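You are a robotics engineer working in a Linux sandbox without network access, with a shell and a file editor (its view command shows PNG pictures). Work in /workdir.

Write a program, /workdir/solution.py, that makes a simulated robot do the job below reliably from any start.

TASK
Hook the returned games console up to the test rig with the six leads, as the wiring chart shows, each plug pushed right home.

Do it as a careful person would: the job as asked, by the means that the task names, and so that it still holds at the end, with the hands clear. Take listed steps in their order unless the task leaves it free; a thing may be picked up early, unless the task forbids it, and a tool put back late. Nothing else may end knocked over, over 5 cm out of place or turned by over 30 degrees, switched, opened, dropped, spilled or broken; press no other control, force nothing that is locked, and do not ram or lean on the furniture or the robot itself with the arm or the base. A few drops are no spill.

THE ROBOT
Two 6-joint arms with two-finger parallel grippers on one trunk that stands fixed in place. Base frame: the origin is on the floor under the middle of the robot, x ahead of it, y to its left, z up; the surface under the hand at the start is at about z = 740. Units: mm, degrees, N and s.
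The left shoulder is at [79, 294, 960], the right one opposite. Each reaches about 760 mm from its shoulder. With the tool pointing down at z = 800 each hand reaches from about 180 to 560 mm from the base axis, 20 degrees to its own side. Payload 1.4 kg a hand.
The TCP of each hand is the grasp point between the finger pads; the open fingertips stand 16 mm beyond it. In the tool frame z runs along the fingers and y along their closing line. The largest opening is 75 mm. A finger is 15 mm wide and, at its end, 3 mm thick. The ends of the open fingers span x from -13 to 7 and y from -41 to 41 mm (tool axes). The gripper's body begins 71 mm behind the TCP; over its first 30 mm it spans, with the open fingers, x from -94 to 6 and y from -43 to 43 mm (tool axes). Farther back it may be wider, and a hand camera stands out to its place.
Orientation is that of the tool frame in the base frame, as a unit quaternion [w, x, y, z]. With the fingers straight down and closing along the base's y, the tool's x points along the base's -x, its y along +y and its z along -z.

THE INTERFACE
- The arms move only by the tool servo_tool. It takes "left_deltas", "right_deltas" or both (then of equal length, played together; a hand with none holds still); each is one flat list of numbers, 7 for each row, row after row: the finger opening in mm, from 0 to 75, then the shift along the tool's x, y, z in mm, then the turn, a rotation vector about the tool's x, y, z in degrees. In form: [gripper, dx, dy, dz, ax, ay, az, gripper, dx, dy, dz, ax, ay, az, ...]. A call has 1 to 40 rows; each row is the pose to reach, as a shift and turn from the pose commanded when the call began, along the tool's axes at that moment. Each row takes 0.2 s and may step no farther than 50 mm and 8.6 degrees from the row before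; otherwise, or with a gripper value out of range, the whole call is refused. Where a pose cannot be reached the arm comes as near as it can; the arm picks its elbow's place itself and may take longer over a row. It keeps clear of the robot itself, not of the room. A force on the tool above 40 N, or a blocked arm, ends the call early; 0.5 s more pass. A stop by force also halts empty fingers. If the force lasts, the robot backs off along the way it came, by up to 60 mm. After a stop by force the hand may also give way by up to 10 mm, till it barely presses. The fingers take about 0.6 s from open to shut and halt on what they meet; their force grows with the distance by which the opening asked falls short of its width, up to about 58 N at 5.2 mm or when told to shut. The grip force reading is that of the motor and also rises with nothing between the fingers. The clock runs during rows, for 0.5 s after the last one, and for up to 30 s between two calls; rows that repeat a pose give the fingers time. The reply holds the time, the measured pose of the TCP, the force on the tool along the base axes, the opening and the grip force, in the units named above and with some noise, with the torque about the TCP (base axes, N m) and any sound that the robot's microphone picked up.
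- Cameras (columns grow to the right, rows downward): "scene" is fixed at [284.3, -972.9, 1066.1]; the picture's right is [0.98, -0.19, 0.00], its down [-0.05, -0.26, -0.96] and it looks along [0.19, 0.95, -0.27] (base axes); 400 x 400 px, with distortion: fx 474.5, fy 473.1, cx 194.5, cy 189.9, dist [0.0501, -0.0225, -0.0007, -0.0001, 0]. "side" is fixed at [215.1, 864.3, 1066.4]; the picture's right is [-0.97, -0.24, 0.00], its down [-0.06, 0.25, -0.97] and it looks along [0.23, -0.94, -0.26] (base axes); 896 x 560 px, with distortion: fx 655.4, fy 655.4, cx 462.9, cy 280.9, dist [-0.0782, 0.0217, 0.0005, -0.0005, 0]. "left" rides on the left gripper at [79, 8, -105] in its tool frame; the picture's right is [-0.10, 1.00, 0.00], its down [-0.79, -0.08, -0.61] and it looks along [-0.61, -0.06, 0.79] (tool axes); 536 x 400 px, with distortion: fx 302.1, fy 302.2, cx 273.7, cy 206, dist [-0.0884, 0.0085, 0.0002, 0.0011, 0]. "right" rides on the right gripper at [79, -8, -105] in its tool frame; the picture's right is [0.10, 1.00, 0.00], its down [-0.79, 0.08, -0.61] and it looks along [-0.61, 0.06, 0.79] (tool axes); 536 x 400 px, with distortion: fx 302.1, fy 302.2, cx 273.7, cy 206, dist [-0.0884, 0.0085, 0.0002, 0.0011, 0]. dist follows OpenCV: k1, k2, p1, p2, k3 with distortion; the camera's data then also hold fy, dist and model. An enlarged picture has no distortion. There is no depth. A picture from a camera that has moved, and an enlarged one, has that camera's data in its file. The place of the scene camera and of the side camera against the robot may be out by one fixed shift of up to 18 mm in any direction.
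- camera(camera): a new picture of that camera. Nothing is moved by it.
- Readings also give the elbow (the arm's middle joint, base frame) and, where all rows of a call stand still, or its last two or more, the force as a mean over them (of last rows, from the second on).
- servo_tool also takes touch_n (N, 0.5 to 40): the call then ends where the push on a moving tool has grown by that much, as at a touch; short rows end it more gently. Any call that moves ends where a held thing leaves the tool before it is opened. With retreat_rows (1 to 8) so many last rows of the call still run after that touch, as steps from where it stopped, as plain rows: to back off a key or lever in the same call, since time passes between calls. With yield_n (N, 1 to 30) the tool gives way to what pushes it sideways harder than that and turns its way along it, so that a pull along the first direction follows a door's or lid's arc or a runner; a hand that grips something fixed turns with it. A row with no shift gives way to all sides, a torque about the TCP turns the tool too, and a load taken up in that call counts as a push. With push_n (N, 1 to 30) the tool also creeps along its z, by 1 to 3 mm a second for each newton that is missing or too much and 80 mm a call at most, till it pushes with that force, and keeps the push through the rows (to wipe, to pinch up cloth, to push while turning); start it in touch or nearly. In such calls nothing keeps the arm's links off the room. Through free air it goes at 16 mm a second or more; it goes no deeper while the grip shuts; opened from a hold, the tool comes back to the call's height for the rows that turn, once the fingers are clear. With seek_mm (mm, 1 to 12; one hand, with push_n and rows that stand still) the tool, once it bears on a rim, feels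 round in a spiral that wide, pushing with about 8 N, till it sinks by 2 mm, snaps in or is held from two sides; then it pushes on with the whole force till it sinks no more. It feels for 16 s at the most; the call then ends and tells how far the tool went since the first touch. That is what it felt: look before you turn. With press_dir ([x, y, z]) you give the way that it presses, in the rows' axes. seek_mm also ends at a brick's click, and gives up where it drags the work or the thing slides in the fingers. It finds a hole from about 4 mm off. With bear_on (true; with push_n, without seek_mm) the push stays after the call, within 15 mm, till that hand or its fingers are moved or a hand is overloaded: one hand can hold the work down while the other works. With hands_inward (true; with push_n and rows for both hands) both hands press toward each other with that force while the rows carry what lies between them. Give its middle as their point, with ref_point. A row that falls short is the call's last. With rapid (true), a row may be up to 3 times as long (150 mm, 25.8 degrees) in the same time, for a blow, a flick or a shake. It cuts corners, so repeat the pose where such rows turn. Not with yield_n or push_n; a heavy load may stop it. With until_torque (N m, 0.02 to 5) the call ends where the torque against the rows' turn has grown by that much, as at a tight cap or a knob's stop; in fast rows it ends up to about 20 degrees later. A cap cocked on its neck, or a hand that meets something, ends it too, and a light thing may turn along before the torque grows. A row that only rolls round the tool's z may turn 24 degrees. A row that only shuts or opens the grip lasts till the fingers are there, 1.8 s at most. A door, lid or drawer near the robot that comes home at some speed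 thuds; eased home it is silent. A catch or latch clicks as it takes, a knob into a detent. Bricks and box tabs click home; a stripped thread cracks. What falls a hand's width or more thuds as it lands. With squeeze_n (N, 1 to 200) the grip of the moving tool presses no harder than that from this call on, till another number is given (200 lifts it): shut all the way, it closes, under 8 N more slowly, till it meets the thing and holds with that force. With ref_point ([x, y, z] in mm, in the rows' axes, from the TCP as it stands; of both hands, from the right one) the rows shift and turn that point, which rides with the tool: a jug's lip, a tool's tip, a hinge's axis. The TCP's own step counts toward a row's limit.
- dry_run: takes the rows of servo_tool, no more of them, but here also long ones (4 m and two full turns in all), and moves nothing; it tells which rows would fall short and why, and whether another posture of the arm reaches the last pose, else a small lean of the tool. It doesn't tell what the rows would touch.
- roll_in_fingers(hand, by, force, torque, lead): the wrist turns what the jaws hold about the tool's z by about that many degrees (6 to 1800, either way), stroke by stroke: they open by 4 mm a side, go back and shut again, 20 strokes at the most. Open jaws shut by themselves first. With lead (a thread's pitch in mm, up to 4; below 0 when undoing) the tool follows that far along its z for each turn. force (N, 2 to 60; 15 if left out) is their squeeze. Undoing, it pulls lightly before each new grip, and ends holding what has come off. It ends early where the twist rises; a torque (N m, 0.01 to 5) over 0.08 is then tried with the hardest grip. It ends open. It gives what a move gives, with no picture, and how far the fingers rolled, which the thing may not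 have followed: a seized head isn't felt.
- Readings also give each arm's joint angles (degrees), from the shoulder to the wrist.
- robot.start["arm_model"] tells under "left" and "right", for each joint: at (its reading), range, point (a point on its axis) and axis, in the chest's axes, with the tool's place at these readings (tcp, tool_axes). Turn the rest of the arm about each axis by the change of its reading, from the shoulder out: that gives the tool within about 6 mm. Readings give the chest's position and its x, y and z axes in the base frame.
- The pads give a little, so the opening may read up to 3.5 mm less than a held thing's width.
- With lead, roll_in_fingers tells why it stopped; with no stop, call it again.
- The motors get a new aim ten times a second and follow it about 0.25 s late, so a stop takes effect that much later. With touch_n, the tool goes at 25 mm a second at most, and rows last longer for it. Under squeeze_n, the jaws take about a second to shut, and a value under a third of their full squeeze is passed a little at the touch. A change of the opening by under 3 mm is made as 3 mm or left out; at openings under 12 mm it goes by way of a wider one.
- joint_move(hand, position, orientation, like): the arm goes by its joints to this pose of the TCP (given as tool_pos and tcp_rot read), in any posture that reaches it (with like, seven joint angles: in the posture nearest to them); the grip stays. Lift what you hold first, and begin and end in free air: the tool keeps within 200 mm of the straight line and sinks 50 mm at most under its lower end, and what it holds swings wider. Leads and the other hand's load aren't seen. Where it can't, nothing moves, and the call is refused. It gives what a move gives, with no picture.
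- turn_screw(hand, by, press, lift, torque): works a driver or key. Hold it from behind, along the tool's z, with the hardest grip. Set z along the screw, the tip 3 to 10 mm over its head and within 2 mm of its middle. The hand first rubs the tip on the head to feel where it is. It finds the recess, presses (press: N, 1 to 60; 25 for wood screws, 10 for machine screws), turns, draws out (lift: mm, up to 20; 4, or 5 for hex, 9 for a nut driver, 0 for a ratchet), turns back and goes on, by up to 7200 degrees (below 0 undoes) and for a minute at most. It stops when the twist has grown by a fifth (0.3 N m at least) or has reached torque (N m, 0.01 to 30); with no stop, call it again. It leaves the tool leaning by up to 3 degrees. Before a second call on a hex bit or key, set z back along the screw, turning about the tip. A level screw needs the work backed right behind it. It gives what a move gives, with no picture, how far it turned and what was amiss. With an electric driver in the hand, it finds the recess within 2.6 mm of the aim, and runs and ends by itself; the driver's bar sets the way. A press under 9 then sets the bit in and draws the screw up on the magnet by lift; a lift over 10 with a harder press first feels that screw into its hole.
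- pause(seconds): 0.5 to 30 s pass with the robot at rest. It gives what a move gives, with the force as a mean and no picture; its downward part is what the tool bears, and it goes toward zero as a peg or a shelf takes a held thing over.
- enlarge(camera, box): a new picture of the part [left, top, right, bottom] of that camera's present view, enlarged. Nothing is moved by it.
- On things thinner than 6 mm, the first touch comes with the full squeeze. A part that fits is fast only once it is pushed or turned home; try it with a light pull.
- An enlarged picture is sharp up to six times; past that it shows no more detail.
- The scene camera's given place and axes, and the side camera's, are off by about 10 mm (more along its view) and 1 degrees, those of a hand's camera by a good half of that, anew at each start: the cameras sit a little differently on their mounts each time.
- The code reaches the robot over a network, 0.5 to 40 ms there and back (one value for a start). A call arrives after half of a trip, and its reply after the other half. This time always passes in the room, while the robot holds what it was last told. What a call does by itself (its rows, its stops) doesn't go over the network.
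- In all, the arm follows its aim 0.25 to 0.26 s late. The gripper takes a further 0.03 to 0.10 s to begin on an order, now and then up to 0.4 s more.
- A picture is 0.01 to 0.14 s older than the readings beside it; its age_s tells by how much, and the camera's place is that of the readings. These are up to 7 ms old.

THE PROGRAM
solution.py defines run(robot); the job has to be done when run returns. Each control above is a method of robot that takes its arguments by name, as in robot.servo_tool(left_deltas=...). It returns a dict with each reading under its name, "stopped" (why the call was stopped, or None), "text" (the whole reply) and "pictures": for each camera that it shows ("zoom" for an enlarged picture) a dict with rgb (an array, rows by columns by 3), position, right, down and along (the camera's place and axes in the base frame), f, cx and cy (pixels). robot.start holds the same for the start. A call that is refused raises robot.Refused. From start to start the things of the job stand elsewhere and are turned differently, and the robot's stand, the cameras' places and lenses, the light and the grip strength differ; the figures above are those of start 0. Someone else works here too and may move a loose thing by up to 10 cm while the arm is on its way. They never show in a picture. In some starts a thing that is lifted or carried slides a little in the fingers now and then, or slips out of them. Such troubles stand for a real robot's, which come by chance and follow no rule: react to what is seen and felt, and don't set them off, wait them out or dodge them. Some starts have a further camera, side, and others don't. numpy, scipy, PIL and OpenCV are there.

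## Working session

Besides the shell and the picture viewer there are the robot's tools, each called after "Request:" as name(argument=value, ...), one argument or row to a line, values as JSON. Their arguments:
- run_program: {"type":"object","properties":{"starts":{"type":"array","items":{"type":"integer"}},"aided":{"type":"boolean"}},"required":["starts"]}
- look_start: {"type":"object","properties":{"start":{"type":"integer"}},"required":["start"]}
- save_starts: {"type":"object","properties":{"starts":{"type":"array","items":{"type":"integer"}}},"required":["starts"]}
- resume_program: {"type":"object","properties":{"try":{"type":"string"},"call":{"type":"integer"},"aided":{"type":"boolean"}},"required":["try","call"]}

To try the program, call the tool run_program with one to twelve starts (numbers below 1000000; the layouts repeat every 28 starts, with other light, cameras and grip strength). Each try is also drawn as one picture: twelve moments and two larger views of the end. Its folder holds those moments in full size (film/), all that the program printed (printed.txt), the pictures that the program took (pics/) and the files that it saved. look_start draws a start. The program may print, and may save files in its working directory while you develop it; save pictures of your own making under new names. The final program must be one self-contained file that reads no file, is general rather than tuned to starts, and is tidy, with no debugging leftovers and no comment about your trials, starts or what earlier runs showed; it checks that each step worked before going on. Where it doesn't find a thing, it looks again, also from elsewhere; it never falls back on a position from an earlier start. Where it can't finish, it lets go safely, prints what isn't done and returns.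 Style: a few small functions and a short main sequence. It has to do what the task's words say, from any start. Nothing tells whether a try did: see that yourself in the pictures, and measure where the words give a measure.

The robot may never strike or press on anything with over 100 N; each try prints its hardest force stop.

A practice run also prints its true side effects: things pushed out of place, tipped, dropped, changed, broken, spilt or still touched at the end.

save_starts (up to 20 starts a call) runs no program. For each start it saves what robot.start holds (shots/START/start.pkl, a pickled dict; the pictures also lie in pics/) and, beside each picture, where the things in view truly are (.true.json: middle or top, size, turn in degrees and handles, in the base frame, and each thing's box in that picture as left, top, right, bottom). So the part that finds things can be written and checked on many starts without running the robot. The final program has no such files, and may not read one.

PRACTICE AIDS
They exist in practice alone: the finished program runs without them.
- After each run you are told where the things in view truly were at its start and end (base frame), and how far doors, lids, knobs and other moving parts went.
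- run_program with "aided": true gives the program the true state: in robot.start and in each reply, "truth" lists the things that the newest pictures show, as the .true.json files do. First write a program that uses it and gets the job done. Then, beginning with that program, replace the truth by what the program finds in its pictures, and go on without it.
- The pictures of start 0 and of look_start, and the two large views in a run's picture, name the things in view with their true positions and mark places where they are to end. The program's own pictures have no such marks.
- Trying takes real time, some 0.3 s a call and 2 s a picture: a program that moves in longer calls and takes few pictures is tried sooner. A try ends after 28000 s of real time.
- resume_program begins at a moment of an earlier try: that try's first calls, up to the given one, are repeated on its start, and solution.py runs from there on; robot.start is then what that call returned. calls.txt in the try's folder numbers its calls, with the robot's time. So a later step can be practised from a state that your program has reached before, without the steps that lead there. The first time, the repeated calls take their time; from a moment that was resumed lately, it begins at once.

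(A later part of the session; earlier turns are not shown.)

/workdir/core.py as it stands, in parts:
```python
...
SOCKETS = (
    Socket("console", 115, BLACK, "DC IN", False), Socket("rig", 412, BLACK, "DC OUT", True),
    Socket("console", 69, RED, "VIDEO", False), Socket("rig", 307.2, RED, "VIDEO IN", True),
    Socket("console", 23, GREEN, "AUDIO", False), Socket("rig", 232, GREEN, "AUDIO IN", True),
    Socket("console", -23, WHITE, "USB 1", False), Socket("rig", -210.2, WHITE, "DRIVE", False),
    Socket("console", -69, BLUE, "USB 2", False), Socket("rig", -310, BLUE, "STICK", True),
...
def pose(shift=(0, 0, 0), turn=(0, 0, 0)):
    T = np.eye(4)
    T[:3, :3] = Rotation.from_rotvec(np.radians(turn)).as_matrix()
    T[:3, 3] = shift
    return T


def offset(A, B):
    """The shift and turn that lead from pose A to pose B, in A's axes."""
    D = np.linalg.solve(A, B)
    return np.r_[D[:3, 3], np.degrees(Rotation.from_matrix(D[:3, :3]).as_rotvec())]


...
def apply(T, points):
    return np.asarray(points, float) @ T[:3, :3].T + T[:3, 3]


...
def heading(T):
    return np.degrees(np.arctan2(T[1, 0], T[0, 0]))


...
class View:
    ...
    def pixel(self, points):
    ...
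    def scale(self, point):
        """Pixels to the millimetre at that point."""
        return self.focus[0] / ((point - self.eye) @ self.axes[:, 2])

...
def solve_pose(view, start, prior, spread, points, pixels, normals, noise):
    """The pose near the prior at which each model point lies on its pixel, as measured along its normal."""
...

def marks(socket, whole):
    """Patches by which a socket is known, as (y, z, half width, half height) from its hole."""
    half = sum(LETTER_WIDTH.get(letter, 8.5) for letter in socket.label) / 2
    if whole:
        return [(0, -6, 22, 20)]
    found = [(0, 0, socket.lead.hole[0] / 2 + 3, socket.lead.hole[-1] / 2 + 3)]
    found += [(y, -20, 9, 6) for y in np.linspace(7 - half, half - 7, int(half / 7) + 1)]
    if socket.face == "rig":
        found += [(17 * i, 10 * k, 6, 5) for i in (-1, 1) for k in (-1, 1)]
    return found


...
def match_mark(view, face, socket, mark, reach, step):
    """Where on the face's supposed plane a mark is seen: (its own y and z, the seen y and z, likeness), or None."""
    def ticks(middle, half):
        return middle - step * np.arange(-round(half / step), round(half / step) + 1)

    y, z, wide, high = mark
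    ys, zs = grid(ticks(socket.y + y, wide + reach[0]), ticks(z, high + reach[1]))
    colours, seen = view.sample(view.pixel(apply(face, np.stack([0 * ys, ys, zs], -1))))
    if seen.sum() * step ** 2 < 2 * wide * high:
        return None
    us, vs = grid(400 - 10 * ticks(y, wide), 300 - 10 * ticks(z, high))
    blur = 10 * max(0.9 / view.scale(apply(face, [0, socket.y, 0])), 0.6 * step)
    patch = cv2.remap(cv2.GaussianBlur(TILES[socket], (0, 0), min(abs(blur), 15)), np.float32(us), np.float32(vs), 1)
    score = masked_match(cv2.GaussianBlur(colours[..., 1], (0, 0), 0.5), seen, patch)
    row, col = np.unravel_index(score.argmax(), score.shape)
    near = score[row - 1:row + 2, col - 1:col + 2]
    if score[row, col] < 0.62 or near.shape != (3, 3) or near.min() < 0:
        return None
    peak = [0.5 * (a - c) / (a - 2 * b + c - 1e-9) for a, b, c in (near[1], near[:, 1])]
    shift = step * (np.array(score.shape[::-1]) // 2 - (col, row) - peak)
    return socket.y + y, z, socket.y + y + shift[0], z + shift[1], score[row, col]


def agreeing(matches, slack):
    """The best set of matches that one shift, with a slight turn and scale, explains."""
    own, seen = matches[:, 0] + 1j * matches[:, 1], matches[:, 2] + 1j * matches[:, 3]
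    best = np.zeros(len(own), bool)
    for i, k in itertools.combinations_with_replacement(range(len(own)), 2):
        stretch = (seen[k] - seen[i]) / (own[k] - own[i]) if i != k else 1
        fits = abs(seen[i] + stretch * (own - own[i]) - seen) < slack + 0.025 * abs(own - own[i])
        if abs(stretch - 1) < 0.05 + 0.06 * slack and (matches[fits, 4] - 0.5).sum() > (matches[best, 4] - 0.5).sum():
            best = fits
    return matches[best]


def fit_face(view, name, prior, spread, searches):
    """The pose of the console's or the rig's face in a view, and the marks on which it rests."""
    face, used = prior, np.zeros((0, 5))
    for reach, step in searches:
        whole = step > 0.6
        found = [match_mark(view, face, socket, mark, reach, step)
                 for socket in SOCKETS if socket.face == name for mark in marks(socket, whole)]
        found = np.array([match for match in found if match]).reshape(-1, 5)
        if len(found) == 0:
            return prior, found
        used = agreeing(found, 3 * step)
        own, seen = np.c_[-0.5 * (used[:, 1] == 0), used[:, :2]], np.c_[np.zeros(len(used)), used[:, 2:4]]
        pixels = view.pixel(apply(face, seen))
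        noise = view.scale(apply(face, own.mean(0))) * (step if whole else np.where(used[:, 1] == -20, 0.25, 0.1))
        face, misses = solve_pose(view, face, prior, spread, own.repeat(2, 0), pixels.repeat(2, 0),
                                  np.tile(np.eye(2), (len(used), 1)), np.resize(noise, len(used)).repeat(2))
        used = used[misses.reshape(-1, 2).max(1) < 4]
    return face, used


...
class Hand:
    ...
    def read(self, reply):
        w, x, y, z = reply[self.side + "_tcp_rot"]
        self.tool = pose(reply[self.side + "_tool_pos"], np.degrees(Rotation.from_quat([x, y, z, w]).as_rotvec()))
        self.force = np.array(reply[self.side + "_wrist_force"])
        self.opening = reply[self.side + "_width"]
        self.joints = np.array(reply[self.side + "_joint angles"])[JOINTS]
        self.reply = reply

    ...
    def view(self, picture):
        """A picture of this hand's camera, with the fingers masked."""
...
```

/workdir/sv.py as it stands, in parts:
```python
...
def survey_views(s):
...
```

View /workdir/tmp/a.png

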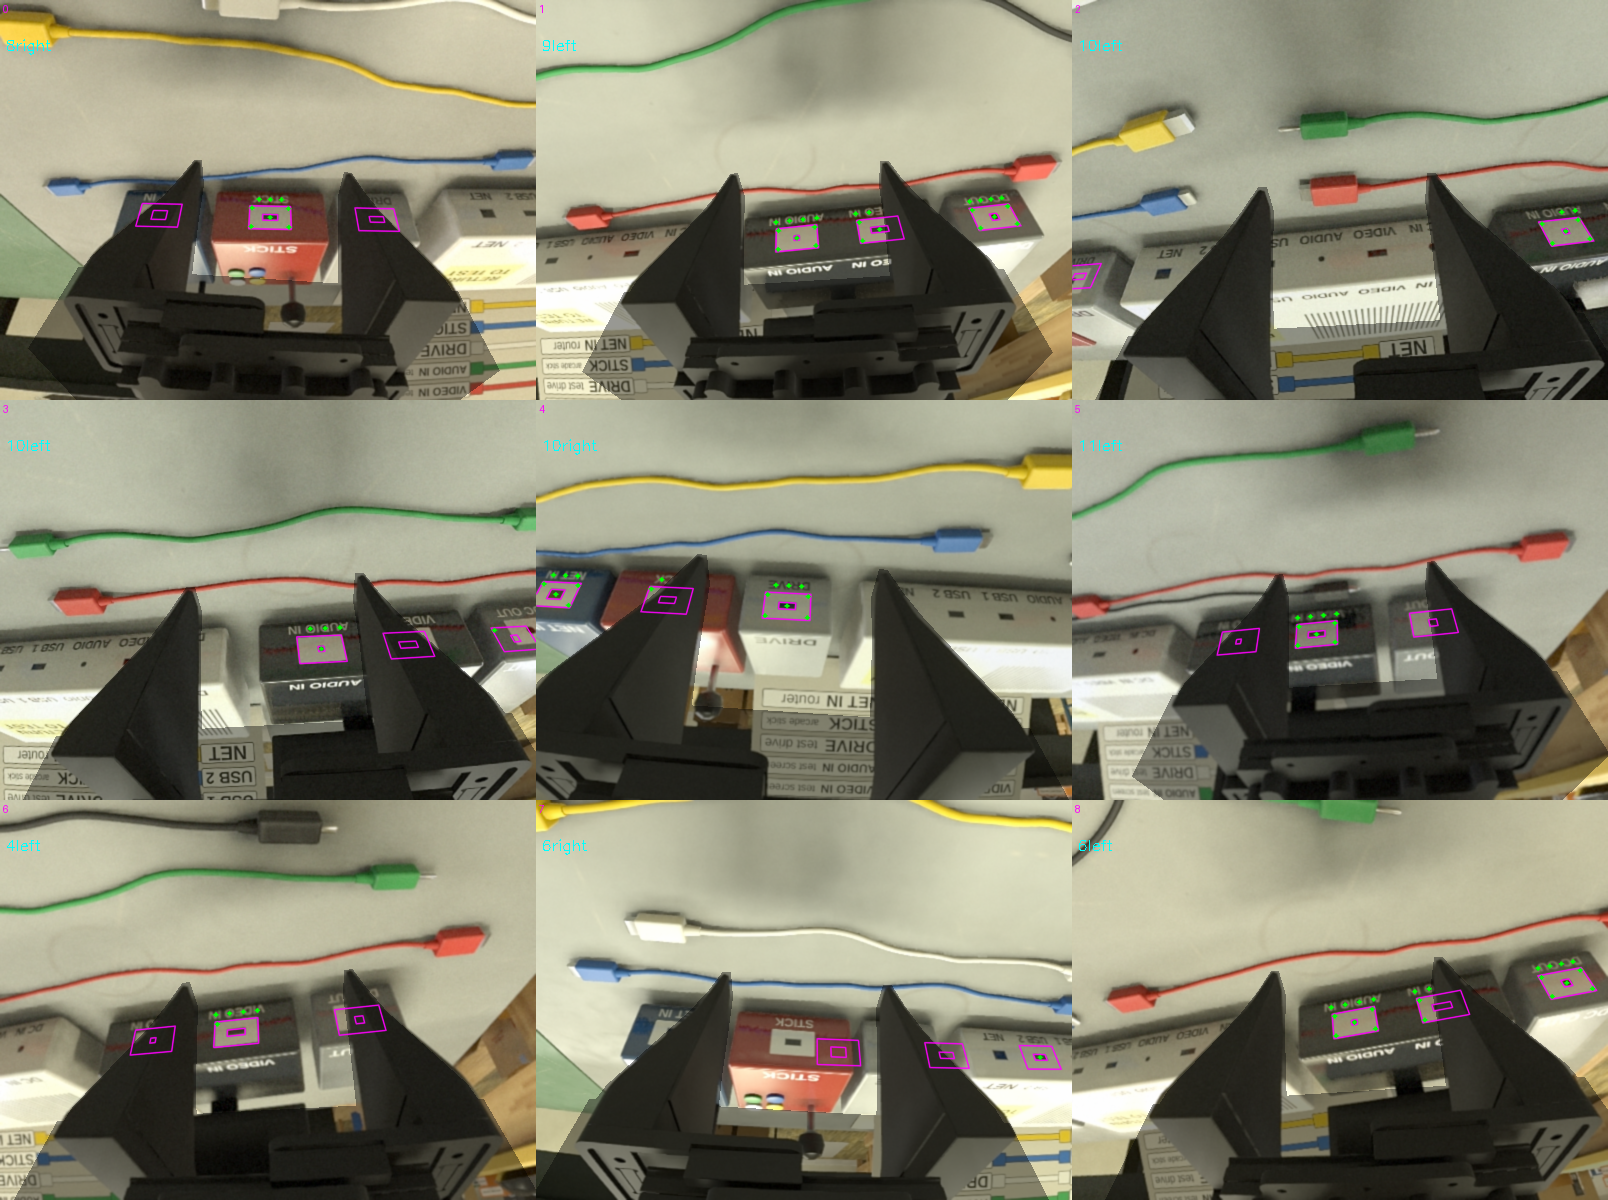

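```bash
cd /workdir && python3 - <<'E'
s=open('src/c_face.py').read()
s=s.replace('''def marks(socket, whole):''','''def marks(socket):''').replace('''    if whole:
        return [(0, -6, 22, 20)]
''','')
s=s[:s.index('def fit_face')]+'''def fit_face(view, name, prior, spread, reach):
    """The pose of the console's or the rig's face, within reach of the prior, and the marks on which it rests."""
    face = prior
    for reach, step in ((reach, 0.6), (min(reach, 6), 0.5), (2, 0.3)):
        found = [match_mark(view, face, socket, mark, reach, step)
                 for socket in SOCKETS if socket.face == name for mark in marks(socket)]
        found = np.array([match for match in found if match]).reshape(-1, 5)
        if len(found) == 0:
            return prior, found
        used = agreeing(found, 3 * step)
        own, seen = np.c_[-0.5 * (used[:, 1] == 0), used[:, :2]], np.c_[np.zeros(len(used)), used[:, 2:4]]
        pixels = view.pixel(apply(face, seen))
        noise = view.scale(apply(face, own.mean(0))) * step * np.where(used[:, 1] == -20, 0.8, 0.35)
        face, misses = solve_pose(view, face, prior, spread, own.repeat(2, 0), pixels.repeat(2, 0),
                                  np.tile(np.eye(2), (len(used), 1)), noise.repeat(2))
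        used = used[misses.reshape(-1, 2).max(1) < 4]
    return face, used
'''
s=s.replace("wide + reach[0]","wide + reach").replace("high + reach[1]","high + reach")
s=s.replace('''    best = np.zeros(len(own), bool)
    for i, k in itertools.combinations_with_replacement(range(len(own)), 2):
        stretch = (seen[k] - seen[i]) / (own[k] - own[i]) if i != k else 1
        fits = abs(seen[i] + stretch * (own - own[i]) - seen) < slack + 0.025 * abs(own - own[i])
        if abs(stretch - 1) < 0.05 + 0.06 * slack and (matches[fits, 4] - 0.5).sum() > (matches[best, 4] - 0.5).sum():
            best = fits
    return matches[best]
''','''    apart, seen_apart = own - own[:, None], seen - seen[:, None]
    stretch = (seen_apart + 1e-6) / (apart + 1e-6)
    fits = abs(stretch[..., None] * apart[:, None] - seen_apart[:, None]) < slack + 0.02 * abs(apart[:, None])
    fits = (fits & (abs(stretch - 1) < 0.08 * slack)[..., None]).reshape(-1, len(own))
    return matches[fits[(fits @ (matches[:, 4] - 0.5)).argmax()]]
''')
open('src/c_face.py','w').write(s)
E
cat src/[a-y]_*.py > core.py
cat > t7.py <<'E'
from sv import *
import sys
from multiprocessing import Pool
def one(s):
    S=survey_views(s); line=f'{s}:'; t=time.time()
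    for side,(h,V) in S.items():
        fits=[]; sec=[]
        for v in V[6:]:
            A=[fit_face(v,'rig',pose((535,y,774)),(20,40,12,4,4,5),24) for y in range(-200,81,35)]
            best=max(A,key=lambda f:len(f[1])); fits.append(best)
            sec.append(max([len(f[1]) for f in A if abs(f[0][1,3]-best[0][1,3])>30],default=0))
        best=max(fits,key=lambda f:len(f[1]))[0]; lv=pose((535,best[1,3],774))
        con=[fit_face(v,'console',lv@pose((-10,0,0)),(15,15,12,4,4,5),24) for v in V[6:8]]
        line+=f' {side[0]} rig '+' '.join(f'{F[0,3]:.0f},{F[1,3]:.0f}({len(u)}/{k})' for (F,u),k in zip(fits,sec))+f' yaw {heading(best):.1f} con '+' '.join(f'{offset(r[0],F)[[0,1,5]].round(0)}({len(u)})' for (F,u),r in zip(con,fits))+'\n  '
    return line.rstrip()+' %.1fs'%(time.time()-t)
if __name__=='__main__':
    cv2.setNumThreads(1)
    for l in Pool(2).imap(one,range(12)): print(l)
E
OMP_NUM_THREADS=1 python3 t7.py
```

```text
0: l rig 539,-50(12/6) 541,-47(23/6) 542,-41(19/7) yaw 1.1 con [-7. -1.  1.](18) [-6.  1.  1.](15)
   r rig 534,-37(15/5) 537,-40(15/7) 543,-46(13/8) yaw -1.2 con [-4. -0.  1.](15) [-2.  0.  1.](12) 31.0s
1: l rig 535,-48(16/6) 527,-47(21/5) 518,-47(20/4) yaw -2.0 con [-2.  1. -0.](18) [-2.  3.  0.](16)
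   r rig 535,-47(17/6) 534,-47(14/9) 538,-47(14/7) yaw -1.2 con [0. 1. 0.](16) [ 3.  2. -0.](16) 33.1s
2: l rig 539,-97(15/5) 548,-95(23/5) 556,-92(26/7) yaw 2.7 con [-9.  0. -1.](17) [-11.   3.  -1.](11)
   r rig 540,-86(13/6) 535,-91(10/6) 530,-95(20/6) yaw 1.0 con [-11.  -1.  -2.](19) [-8.  0. -1.](19) 32.9s
3: l rig 532,-1(15/6) 531,-0(23/5) 528,2(17/5) yaw -1.1 con [-15.  -2.   3.](17) [-18.   0.   3.](12)
   r rig 535,3(13/5) 532,2(21/8) 532,4(20/4) yaw 0.3 con [-15.  -2.   2.](18) [-14.  -2.   2.](14) 32.7s
4: l rig 542,-148(20/5) 548,-145(14/4) 554,-140(20/6) yaw 2.3 con [-16.  -4.   3.](16) [-19. -13.  -3.](2)
   r rig 531,-143(14/6) 536,-146(10/4) 542,-148(19/7) yaw -2.0 con [-14.  -6.   3.](20) [-12.  -6.   3.](18) 33.2s
5: l rig 532,-147(16/4) 527,-146(16/5) 522,-146(16/6) yaw -1.2 con [-26.   5.  -1.](13) [-10.  -2.   3.](1)
   r rig 535,-137(14/6) 539,-143(8/5) 540,-151(17/6) yaw -0.8 con [-24.   4.  -1.](19) [-24.   4.  -2.](15) 32.0s
6: l rig 549,-115(6/5) 563,-37(22/6) 580,-32(20/5) yaw 6.5 con [ 4. 78.  1.](17) [-32.   4.  -6.](1)
   r rig 535,-35(17/7) 538,-41(14/10) 548,-51(12/7) yaw -1.8 con [0. 1. 0.](14) [ 2.  1. -1.](17) 32.4s
7: l rig 533,9(16/5) 536,8(24/5) 535,4(22/5) yaw 0.8 con [-9. 11.  2.](16) [-13.  12.   1.](18)
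   r rig 538,-3(13/6) 545,-4(21/7) 554,-0(20/7) yaw -3.4 con [-9. 11.  2.](17) [-9.  9.  1.](12) 33.5s
8: l rig 542,-56(12/5) 539,-53(23/6) 539,-43(18/6) yaw 0.4 con [-23.   8.   1.](19) [-17.  12.   2.](15)
   r rig 537,-27(16/6) 527,-34(19/7) 521,-44(12/7) yaw 3.4 con [-15.  10.   2.](17) [-12.  10.   1.](13) 34.1s
9: l rig 539,-67(15/5) 547,-55(23/6) 548,-40(18/6) yaw 1.2 con [4. 0. 6.](2) [-29.  10.  -1.](1)
   r rig 535,-52(18/6) 528,-47(13/10) 528,-42(19/8) yaw 0.6 con [0. 2. 0.](16) [ 3.  1. -0.](17) 33.8s
10: l rig 534,-90(6/6) 538,-4(18/6) 537,11(14/3) yaw -0.5 con [-15.  78.   1.](1) [-45.  39.   6.](4)
   r rig 547,4(6/3) 520,7(17/5) 514,10(21/5) yaw 2.9 con [-15.   5.   3.](19) [ 1.  1. -1.](13) 29.6s
11: l rig 532,-3(11/6) 549,5(22/3) 554,13(15/3) yaw 2.9 con [6. 3. 2.](13) [-44.  13.  -6.](2)
   r rig 537,9(7/4) 531,7(20/6) 529,6(20/7) yaw 0.9 con [-3.  3.  0.](16) [-0.  1. -1.](12) 32.2s
```

```bash
cd /workdir && ls && cat src/a_head.py src/b_view.py
```

```text
__pycache__
a5.py
ba.py
ba2.py
base.py
core.py
dbg.py
dv.py
e1.py
e10.py
e11.py
e12.py
e13.py
e2.py
e3.py
e4.py
e5.py
e6.py
e7.py
e8.py
e8_base.py
e9.py
harness.py
lg.py
mk.sh
mont.py
o1.py
o2.py
o3.py
pics
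rp.py
runs
sh.py
shots
solution.py
src
start0
sv.py
t1.py
t2.py
t3.py
t3a.py
t4.py
t5.py
t6.py
t7.py
t8.py
tmp
x_common.py
"""Wire the games console to the test rig with the six leads.

Lengths are in mm, angles in degrees, poses are 4 x 4 matrices.  A plug's frame has its origin in the middle of the
body's front, x toward the tip and z up.  A socket's frame has its origin on the box's face, x into the box, z up.
"""
import itertools
from collections import namedtuple

import cv2
import numpy as np
from PIL import Image, ImageDraw, ImageFont
from scipy.spatial.transform import Rotation

Lead = namedtuple("Lead", "name hand body tip hole cable")
Socket = namedtuple("Socket", "face y lead label light_label")

# body: length, width, height; tip: its length; hole: width and height, or a diameter; cable: its length
BLACK = Lead("black", "left", (32, 13, 13), 10, (7.0,), 370)
RED = Lead("red", "left", (34, 21, 12), 9, (15.6, 6.1), 366)
GREEN = Lead("green", "left", (28, 12, 12), 14, (4.9,), 288)
WHITE = Lead("white", "right", (32, 17, 10), 9, (13.8, 6.2), 280)
BLUE = Lead("blue", "right", (32, 17, 10), 9, (13.8, 6.2), 370)
YELLOW = Lead("yellow", "right", (30, 16, 14), 14, (13.5, 9.6), 375)
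LEADS = (BLACK, RED, GREEN, WHITE, BLUE, YELLOW)

# The wiring chart, with each socket's place along the console's face or along the row of the rig's boxes.
SOCKETS = (
    Socket("console", 115, BLACK, "DC IN", False), Socket("rig", 412, BLACK, "DC OUT", True),
    Socket("console", 69, RED, "VIDEO", False), Socket("rig", 307.2, RED, "VIDEO IN", True),
    Socket("console", 23, GREEN, "AUDIO", False), Socket("rig", 232, GREEN, "AUDIO IN", True),
    Socket("console", -23, WHITE, "USB 1", False), Socket("rig", -210.2, WHITE, "DRIVE", False),
    Socket("console", -69, BLUE, "USB 2", False), Socket("rig", -310, BLUE, "STICK", True),
    Socket("console", -115, YELLOW, "NET", False), Socket("rig", -412, YELLOW, "NET IN", True),
)
LETTER_WIDTH = {" ": 3.26, "I": 3.26, "1": 6.55, "2": 6.55, "T": 7.2, "E": 7.85, "S": 7.85, "V": 7.85, "O": 9.15}
BENCH = 740
SOCKET_HEIGHT = 32


# ---------------------------------------------------------------- geometry

def pose(shift=(0, 0, 0), turn=(0, 0, 0)):
    T = np.eye(4)
    T[:3, :3] = Rotation.from_rotvec(np.radians(turn)).as_matrix()
    T[:3, 3] = shift
    return T


def offset(A, B):
    """The shift and turn that lead from pose A to pose B, in A's axes."""
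    D = np.linalg.solve(A, B)
    return np.r_[D[:3, 3], np.degrees(Rotation.from_matrix(D[:3, :3]).as_rotvec())]


def moved(T, step):
    return T @ pose(step[:3], step[3:])


def apply(T, points):
    return np.asarray(points, float) @ T[:3, :3].T + T[:3, 3]


def unit(v):
    return v / (np.linalg.norm(v, axis=-1, keepdims=True) + 1e-12)


def heading(T):
    return np.degrees(np.arctan2(T[1, 0], T[0, 0]))


def grid(us, vs):
    return np.meshgrid(np.asarray(us, float), np.asarray(vs, float))


# ---------------------------------------------------------------- pictures

class View:
    """A picture with its camera, and a mask of what hides the scene in it."""

    def __init__(self, picture, eye_shift=(0, 0, 0)):
        self.rgb = cv2.GaussianBlur(picture["rgb"].astype(np.float32), (0, 0), 0.6)
        self.eye = np.asarray(picture["position"], float) + eye_shift
        self.axes = Rotation.from_matrix(np.array([picture[k] for k in ("right", "down", "along")]).T).as_matrix()
        self.focus = np.array([picture["f"], picture.get("fy", picture["f"])])
        self.centre = np.array([picture["cx"], picture["cy"]])
        self.dist = np.asarray(picture.get("dist", np.zeros(5)), float)
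        self.clear = np.ones(self.rgb.shape[:2], np.uint8)

    def pixel(self, points):
        d = (points - self.eye) @ self.axes
        x, y = np.moveaxis(np.clip(d[..., :2] / np.maximum(d[..., 2:], 1), -1.8, 1.8), -1, 0)
        k1, k2, p1, p2, _ = self.dist
        r2 = x * x + y * y
        k = 1 + k1 * r2 + k2 * r2 * r2
        bent = [x * k + 2 * p1 * x * y + p2 * (r2 + 2 * x * x), y * k + 2 * p2 * x * y + p1 * (r2 + 2 * y * y)]
        return np.stack(bent, -1) * self.focus + self.centre

    def scale(self, point):
        """Pixels to the millimetre at that point."""
        return self.focus[0] / ((point - self.eye) @ self.axes[:, 2])

    def sample(self, pixels):
        """The colours at these pixels, and whether each is a clear sight of the scene."""
        u, v = pixels[..., 0].astype(np.float32), pixels[..., 1].astype(np.float32)
        return (cv2.remap(self.rgb, u, v, cv2.INTER_LINEAR, borderMode=cv2.BORDER_REPLICATE),
                cv2.remap(self.clear, u, v, cv2.INTER_NEAREST) > 0)

    def hide(self, corners):
        """Mask the convex solid with these corners."""
        cv2.fillConvexPoly(self.clear, cv2.convexHull(np.round(self.pixel(corners)).astype(np.int32)), 0)


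def solve_pose(view, start, prior, spread, points, pixels, normals, noise):
    """The pose near the prior at which each model point lies on its pixel, as measured along its normal."""
    def misses(x):
        return ((view.pixel(apply(moved(prior, x), points)) - pixels) * normals).sum(1) / noise

    x = offset(prior, start)
    for width in (30, 10, 5, 3, 2, 2):
        r = misses(x)
        J = np.array([misses(x + 0.01 * e) - r for e in np.eye(6)]).T / 0.01
        weighted = J.T / (1 + (r / width) ** 2)
        x = x - np.linalg.solve(weighted @ J + np.diag(np.power(spread, -2.0)), weighted @ r + x / np.square(spread))
    return moved(prior, x), np.abs(misses(x))
```

```bash
cd /workdir && cat src/c_face.py src/d_plug.py src/e_hand.py
```

```text
# ---------------------------------------------------------------- the boxes' faces

def draw_socket(socket):
    """How a socket looks with its label and plate: 10 pixels to the mm, the hole at column 400 and row 300."""
    tile = np.full((700, 800), 190 if socket.face == "console" else 80 if socket.light_label else 150, np.uint8)
    if socket.face == "rig":
        tile[300 - 124:300 + 125, 400 - 191:400 + 192] = 200
    half = np.round(np.array(socket.lead.hole) * 5).astype(int)
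    if len(half) == 1:
        cv2.circle(tile, (400, 300), int(half[0]), 60, -1)
    else:
        tile[300 - half[1]:301 + half[1], 400 - half[0]:401 + half[0]] = 60
    ink = Image.new("L", tile.shape[::-1])
    widths = [10 * LETTER_WIDTH.get(letter, 8.5) for letter in socket.label]
    for letter, left, width in zip(socket.label, 397 - sum(widths) / 2 + np.cumsum([0] + widths), widths):
        ImageDraw.Draw(ink).text((left + width / 2, 541), letter, 255, ImageFont.load_default(110), "ms", stroke_width=3)
    return np.float32(tile + np.asarray(ink) / 255 * ((200.0 if socket.light_label else 50.0) - tile))


TILES = {socket: draw_socket(socket) for socket in SOCKETS}


def marks(socket):
    """Patches by which a socket is known, as (y, z, half width, half height) from its hole."""
    half = sum(LETTER_WIDTH.get(letter, 8.5) for letter in socket.label) / 2
    found = [(0, 0, socket.lead.hole[0] / 2 + 3, socket.lead.hole[-1] / 2 + 3)]
    found += [(y, -20, 9, 6) for y in np.linspace(7 - half, half - 7, int(half / 7) + 1)]
    if socket.face == "rig":
        found += [(17 * i, 10 * k, 6, 5) for i in (-1, 1) for k in (-1, 1)]
    return found


def masked_match(image, seen, patch):
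    """The correlation of a patch with the seen part of an image at each shift."""
    def slide(a, b):
        return cv2.matchTemplate(a, b, cv2.TM_CCORR)

    m = seen.astype(np.float32)
    image, patch, ones = (image - image.mean()) * m, patch - patch.mean(), np.ones_like(patch)
    n = slide(m, ones) + 1e-3
    a, b = slide(image, ones), slide(m, patch)
    image_spread = np.maximum(slide(image * image, ones) - a * a / n, 0) + 2 * n
    patch_spread = np.maximum(slide(m, patch * patch) - b * b / n, 1e-3)
    enough = (n > 0.55 * patch.size) & (patch_spread > 0.55 * (patch * patch).sum())
    return np.where(enough, (slide(image, patch) - a * b / n) / np.sqrt(image_spread * patch_spread), -1)


def match_mark(view, face, socket, mark, reach, step):
    """Where on the face's supposed plane a mark is seen: (its own y and z, the seen y and z, likeness), or None."""
    def ticks(middle, half):
        return middle - step * np.arange(-round(half / step), round(half / step) + 1)

    y, z, wide, high = mark
    ys, zs = grid(ticks(socket.y + y, wide + reach), ticks(z, high + reach))
    colours, seen = view.sample(view.pixel(apply(face, np.stack([0 * ys, ys, zs], -1))))
    if seen.sum() * step ** 2 < 2 * wide * high:
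        return None
    us, vs = grid(400 - 10 * ticks(y, wide), 300 - 10 * ticks(z, high))
    blur = 10 * max(0.9 / view.scale(apply(face, [0, socket.y, 0])), 0.6 * step)
    patch = cv2.remap(cv2.GaussianBlur(TILES[socket], (0, 0), min(abs(blur), 15)), np.float32(us), np.float32(vs), 1)
    score = masked_match(cv2.GaussianBlur(colours[..., 1], (0, 0), 0.5), seen, patch)
    row, col = np.unravel_index(score.argmax(), score.shape)
    near = score[row - 1:row + 2, col - 1:col + 2]
    if score[row, col] < 0.62 or near.shape != (3, 3) or near.min() < 0:
        return None
    peak = [0.5 * (a - c) / (a - 2 * b + c - 1e-9) for a, b, c in (near[1], near[:, 1])]
    shift = step * (np.array(score.shape[::-1]) // 2 - (col, row) - peak)
    return socket.y + y, z, socket.y + y + shift[0], z + shift[1], score[row, col]


def agreeing(matches, slack):
    """The best set of matches that one shift, with a slight turn and scale, explains."""
    own, seen = matches[:, 0] + 1j * matches[:, 1], matches[:, 2] + 1j * matches[:, 3]
    apart, seen_apart = own - own[:, None], seen - seen[:, None]
    stretch = (seen_apart + 1e-6) / (apart + 1e-6)
    fits = abs(stretch[..., None] * apart[:, None] - seen_apart[:, None]) < slack + 0.02 * abs(apart[:, None])
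    fits = (fits & (abs(stretch - 1) < 0.08 * slack)[..., None]).reshape(-1, len(own))
    return matches[fits[(fits @ (matches[:, 4] - 0.5)).argmax()]]


def fit_face(view, name, prior, spread, reach):
    """The pose of the console's or the rig's face, within reach of the prior, and the marks on which it rests."""
    face = prior
    for reach, step in ((reach, 0.6), (min(reach, 6), 0.5), (2, 0.3)):
        found = [match_mark(view, face, socket, mark, reach, step)
                 for socket in SOCKETS if socket.face == name for mark in marks(socket)]
        found = np.array([match for match in found if match]).reshape(-1, 5)
        if len(found) == 0:
            return prior, found
        used = agreeing(found, 3 * step)
        own, seen = np.c_[-0.5 * (used[:, 1] == 0), used[:, :2]], np.c_[np.zeros(len(used)), used[:, 2:4]]
        pixels = view.pixel(apply(face, seen))
        noise = view.scale(apply(face, own.mean(0))) * step * np.where(used[:, 1] == -20, 0.8, 0.35)
        face, misses = solve_pose(view, face, prior, spread, own.repeat(2, 0), pixels.repeat(2, 0),
                                  np.tile(np.eye(2), (len(used), 1)), noise.repeat(2))
        used = used[misses.reshape(-1, 2).max(1) < 4]
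    return face, used

# ---------------------------------------------------------------- plugs

ROUNDING = 1.5


def corners(low, high):
    return np.array(list(itertools.product(*zip(low, high))), float)


def body_corners(lead, margin=0.0, tip=0.0, boot=0.0):
    length, width, height = lead.body
    high = np.array([tip, width / 2, height / 2]) + margin
    return corners(np.array([-length - boot, -width / 2, -height / 2]) - margin, high)


def outline(view, lead, plug):
    """Points on the body's outline as this view sees it, with their outward normals, in the plug's frame."""
    eye = apply(np.linalg.inv(plug), view.eye)
    middle, half = np.array([-lead.body[0] / 2, 0, 0]), np.array(lead.body) / 2 - ROUNDING
    points, normals = [], []
    for (along, a, b), i, k in itertools.product(((0, 1, 2), (1, 0, 2), (2, 0, 1)), (-1, 1), (-1, 1)):
        side = np.zeros(3)
        side[[a, b]] = i, k
        sight = eye - middle - side * half
        if sight[a] * i * sight[b] * k < 0:
            normal = unit(np.cross(np.eye(3)[along], sight))
            normal *= np.sign(normal @ side)
            for t in np.linspace(-half[along], half[along], int(2 * half[along]) + 1):
                points.append(middle + side * half + t * np.eye(3)[along] + ROUNDING * normal)
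                normals.append(normal)
    points, normals = np.array(points), np.array(normals)
    boot = apply(plug, np.outer(np.arange(1, 16), [-1, 0, 0]) + [-lead.body[0], 0, 0])
    apart = np.linalg.norm(view.pixel(apply(plug, points))[:, None] - view.pixel(boot), axis=2).min(1)
    free = apart > 4 * view.scale(boot[0])
    return points[free], normals[free]


def likeness(rgb, lead, bench):
    """From 0 to 1, how much these colours are like the lead's; bench is the colour of the lit bench."""
    r, g, b = np.moveaxis(np.log((rgb + 6) / (bench + 6)), -1, 0)
    tint = np.maximum(np.maximum(r, g), b) - np.minimum(np.minimum(r, g), b)
    grey = np.clip(2 - tint / 0.2, 0, 1)
    return np.clip({"red": (r - g - 0.5 * abs(g - b)) / 0.5, "green": (g - np.maximum(r, b)) / 0.25,
                    "blue": (np.minimum(b - r, 2 * (b - g))) / 0.5, "yellow": (np.minimum(r, g) - b - 0.1) / 0.6,
                    "black": grey * (-g - 0.45) / 0.45, "white": grey * (g - 0.03) / 0.25}[lead.name], 0, 1)


def edge_strengths(view, lead, bench, pixels, normals, steps):
    """How much like the plug's border the picture is at each of the steps along each normal."""
    spots = pixels[:, None] + steps[:, None] * normals[:, None]
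    (inner, seen), (outer, seen_too) = (view.sample(spots + 1.2 * k * normals[:, None]) for k in (-1, 1))
    change = np.linalg.norm((inner - outer) / (inner + outer + 30), axis=-1)
    drop = likeness(inner, lead, bench) - likeness(outer, lead, bench)
    return change, np.tanh(change / 0.08) * (0.6 + drop) * (seen & seen_too)


def fit_plug(view, lead, prior, spread, tries, bench):
    """The pose of a plug in a view and the share of its outline that is seen there.

    Of the tries, each a step from the prior, those whose outlines lie best on the picture's edges are refined.
    """
    def projected(plug):
        points, normals = outline(view, lead, plug)
        pixels = view.pixel(apply(plug, points))
        return points, pixels, unit(view.pixel(apply(plug, points + 0.1 * normals)) - pixels)

    def refined(plug):
        for reach in (1.6, 1.0, 0.6, 0.5):
            points, pixels, normals = projected(plug)
            steps = np.arange(-1, 1, 0.5 / max(reach * scale, 2.5)) * max(reach * scale, 2.5)
            change, strength = edge_strengths(view, lead, bench, pixels, normals, steps)
            best = (strength * np.sqrt(change) * (1 - 0.4 * (steps / steps[0]) ** 2)).argmax(1)
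            at = np.arange(len(best)), best
            weight = np.maximum(change - 0.6 * change[at][:, None], 0) * (abs(steps - steps[best][:, None]) < 2)
            pixels = pixels + normals * (weight @ steps / (weight.sum(1) + 1e-9))[:, None]
            good = strength[at] > 0.2
            plug, misses = solve_pose(view, plug, prior, spread, points[good], pixels[good], normals[good],
                                      max(0.15 * scale, 0.4))
        seen = max(view.sample(pixels[None])[1].sum(), 0.4 * len(pixels))
        return plug, np.minimum(strength[at][good] / 0.6, 1)[misses < 1.5].sum() / seen

    scale = view.scale(prior[:3, 3])
    points, _, normals = projected(prior)
    starts = np.array([moved(prior, step) for step in tries])
    pixels = view.pixel(points @ starts[:, :3, :3].transpose(0, 2, 1) + starts[:, None, :3, 3])
    scores = [edge_strengths(view, lead, bench, p, normals, np.linspace(-0.7, 0.7, 5) * scale)[1].max(1).mean()
              for p in pixels]
    return max((refined(starts[k]) for k in np.argsort(scores)[-4:]), key=lambda fit: fit[1])


# ---------------------------------------------------------------- arms

JOINTS = [0, 1, 3, 4, 5, 6]
FRICTION = np.array([0.25, 0.75, 0.35, 0.33, 0.33, 0.3])  # how far each joint trails its aim
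FINGER = ((16, -7, 2.6), (0, -17, 5.2), (-16, -29, 9.2), (-52, -57, 23), (-71, -94, 25))  # z, front x, thickness
FINGER_BACK = 6.5
TILT = 25  # the fingers' forward lean on a plug, which keeps them off the boxes


def tool_at(point, yaw=0.0, tilt=0.0):
    return pose(point, (0, 0, yaw)) @ pose(turn=(0, 180 - tilt, 0))


def finger_pieces(opening, margin):
    """The corners of convex pieces that make up the fingers, in the tool's frame."""
    for side, ends in itertools.product((-1, 1), zip(FINGER, FINGER[1:])):
        yield np.array([(x, side * (opening / 2 + y), z + margin) for z, front, thick in ends
                        for x in (front - margin, FINGER_BACK + margin) for y in (-margin, thick + margin)])


class Hand:
    """One arm with its gripper and camera.  Its poses are those that the motors read."""

    def __init__(self, robot, side):
        self.robot, self.side, self.sign = robot, side, 1 if side == "left" else -1
        self.model = {key: np.array(value, float) for key, value in robot.start["arm_model"][side].items()}
        self.chest = np.round(robot.start["chest position"])
        self.read(robot.start)
        self.aim, self.grip = self.tool, 75
        self.mount, self.eye_shift, self.lens = None, np.zeros(3), View(robot.start["pictures"][side])

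    def read(self, reply):
        w, x, y, z = reply[self.side + "_tcp_rot"]
        self.tool = pose(reply[self.side + "_tool_pos"], np.degrees(Rotation.from_quat([x, y, z, w]).as_rotvec()))
        self.force = np.array(reply[self.side + "_wrist_force"])
        self.opening = reply[self.side + "_width"]
        self.joints = np.array(reply[self.side + "_joint angles"])[JOINTS]
        self.reply = reply

    def forward(self, joints):
        """The tool's pose at these joint angles, and how it shifts and turns for a degree of each."""
        T, axes, pivots = pose(self.chest), [], []
        for k, angle in zip(JOINTS, joints):
            axis, pivot = unit(self.model["axis"][k]), self.model["point"][k]
            axes.append(T[:3, :3] @ axis)
            pivots.append(apply(T, pivot))
            T = T @ pose(pivot, axis * (angle - self.model["at"][k])) @ pose(-pivot)
        T = T @ pose(self.model["tcp"], np.degrees(Rotation.from_matrix(self.model["tool_axes"].T).as_rotvec()))
        return T, np.c_[np.radians(np.cross(axes, T[:3, 3] - pivots)), axes].T

    def inverse(self, tool):
        joints = self.joints.copy()
        for _ in range(30):
            T, J = self.forward(joints)
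            step = np.linalg.lstsq(J, (offset(T, tool).reshape(2, 3) @ T[:3, :3].T).ravel(), rcond=None)[0]
            joints += step * min(1, 20 / (abs(step).max() + 1e-9))
            if abs(step).max() < 1e-3:
                break
        return joints

    def jump(self, tool):
        """Go by the joints, in free air."""
        x, y, z, w = Rotation.from_matrix(tool[:3, :3]).as_quat().tolist()
        self.read(self.robot.joint_move(hand=self.side, position=tool[:3, 3].tolist(), orientation=[w, x, y, z]))
        self.aim = tool

    def send(self, *aims, speed=150, grip=None, wait=0, **options):
        """Lead the arm's aim through these poses.  Tells whether it got there without being stopped."""
        self.grip = self.grip if grip is None else grip
        path = [self.aim]
        for aim in aims:
            start, step = path[-1], offset(path[-1], aim)
            rows = int(max(np.linalg.norm(step[:3]) / (0.2 * speed), np.linalg.norm(step[3:]) / 8)) + 1
            path += [moved(start, step * (k + 1) / rows) for k in range(rows)]
        path = path[1:] + path[-1:] * wait
        for first in range(0, len(path), 40):
            part = path[first:first + 40]
            rows = [float(value) for aim in part for value in (self.grip, *offset(self.aim, aim))]
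            self.read(self.robot.servo_tool(**{self.side + "_deltas": rows}, **options))
            self.aim = self.tool if self.reply["stopped"] else part[-1]
            if self.reply["stopped"]:
                return False
        return True

    def move(self, tool, speed=150, grip=None):
        """Move the tool straight to a pose, aiming past it by as much as the joints will trail."""
        goal, now = self.inverse(tool), self.inverse(self.tool)
        need, lag = goal - now, self.inverse(self.aim) - now
        way = offset(tool, self.tool)
        last = np.sign(goal - self.inverse(moved(tool, way * min(1, 10 / (abs(way).max() + 1e-9)))))
        driven = (lag * last > 0.5 * FRICTION) & (abs(need) < 2)
        lag = np.where(driven, np.clip(lag, -2.5 * FRICTION, 2.5 * FRICTION), last * FRICTION * 0.7)
        aim = np.where(abs(need) < 0.04, self.inverse(self.aim), goal + lag)
        return self.send(self.forward(aim)[0], speed=speed, grip=grip)

    def settle(self, tool, within, tries=5):
        for _ in range(tries):
            if np.linalg.norm(self.tool[:3, 3] - tool[:3, 3]) < within or not self.move(tool, speed=50):
                break

    def view(self, picture):
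        """A picture of this hand's camera, with the fingers masked."""
        view = View(picture)
        camera = pose(view.eye)
        camera[:3, :3] = view.axes
        if self.mount is None:
            self.mount = np.linalg.solve(self.tool, camera)
        view.tool = camera @ np.linalg.inv(self.mount)
        view.eye = view.eye + view.tool[:3, :3] @ self.eye_shift
        for piece in (*finger_pieces(self.opening, 0.6), corners((-94, -62, -85), (9, 62, -58))):
            view.hide(apply(view.tool, piece))
        return view

    def look(self, at=None, span=0):
        """The camera's whole view, or an enlarged one that reaches span mm to each side of a point."""
        if at is None:
            return self.view(self.robot.camera(camera=self.side)["pictures"][self.side])
        camera = self.tool @ self.mount
        self.lens.eye, self.lens.axes = camera[:3, 3] + self.tool[:3, :3] @ self.eye_shift, camera[:3, :3]
        size = np.array(self.lens.rgb.shape[1::-1])
        half = size / 2 * np.clip(2 * span * self.lens.scale(at) / size[0], 1 / 6, 0.98)
        middle = np.clip(self.lens.pixel(at), half, size - half)
        box = np.round(np.r_[middle - half, middle + half]).astype(int).tolist()
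        return self.view(self.robot.enlarge(camera=self.side, box=box)["pictures"]["zoom"])

    def find_fingertips(self, views):
        """Learn where the camera sits against the open fingers, from views in which only they stay the same."""
        slopes, angles = grid(np.arange(-0.42, 0.42, 0.001), np.radians(np.arange(24, 40, 0.05)))
        rays = np.stack([-np.sin(angles), slopes, np.cos(angles)], -1)
        image = np.max([v.sample(v.pixel(v.eye + 99 * rays @ v.tool[:3, :3].T))[0].mean(2) for v in views], 0)
        dark = image < (np.median(image) + np.percentile(image, 2)) / 2
        tips = []
        for columns in (slopes[0] < 0, slopes[0] >= 0):
            _, parts = cv2.connectedComponents(np.uint8(dark & columns))
            finger = parts == np.bincount(parts[-1][parts[-1] > 0]).argmax()
            row = np.argmax(finger.sum(1) > 6) + 20
            tips.append((angles[row, 0], slopes[row][finger[row]].mean()))
        angle, slope = np.mean(tips, 0)
        distance = (self.opening + 2.9) / (tips[1][1] - tips[0][1])
        eye = (FINGER_BACK, 0, 11.3) - distance * np.array([-np.sin(angle), slope, np.cos(angle)])
        self.eye_shift = eye - self.mount[:3, 3]
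```

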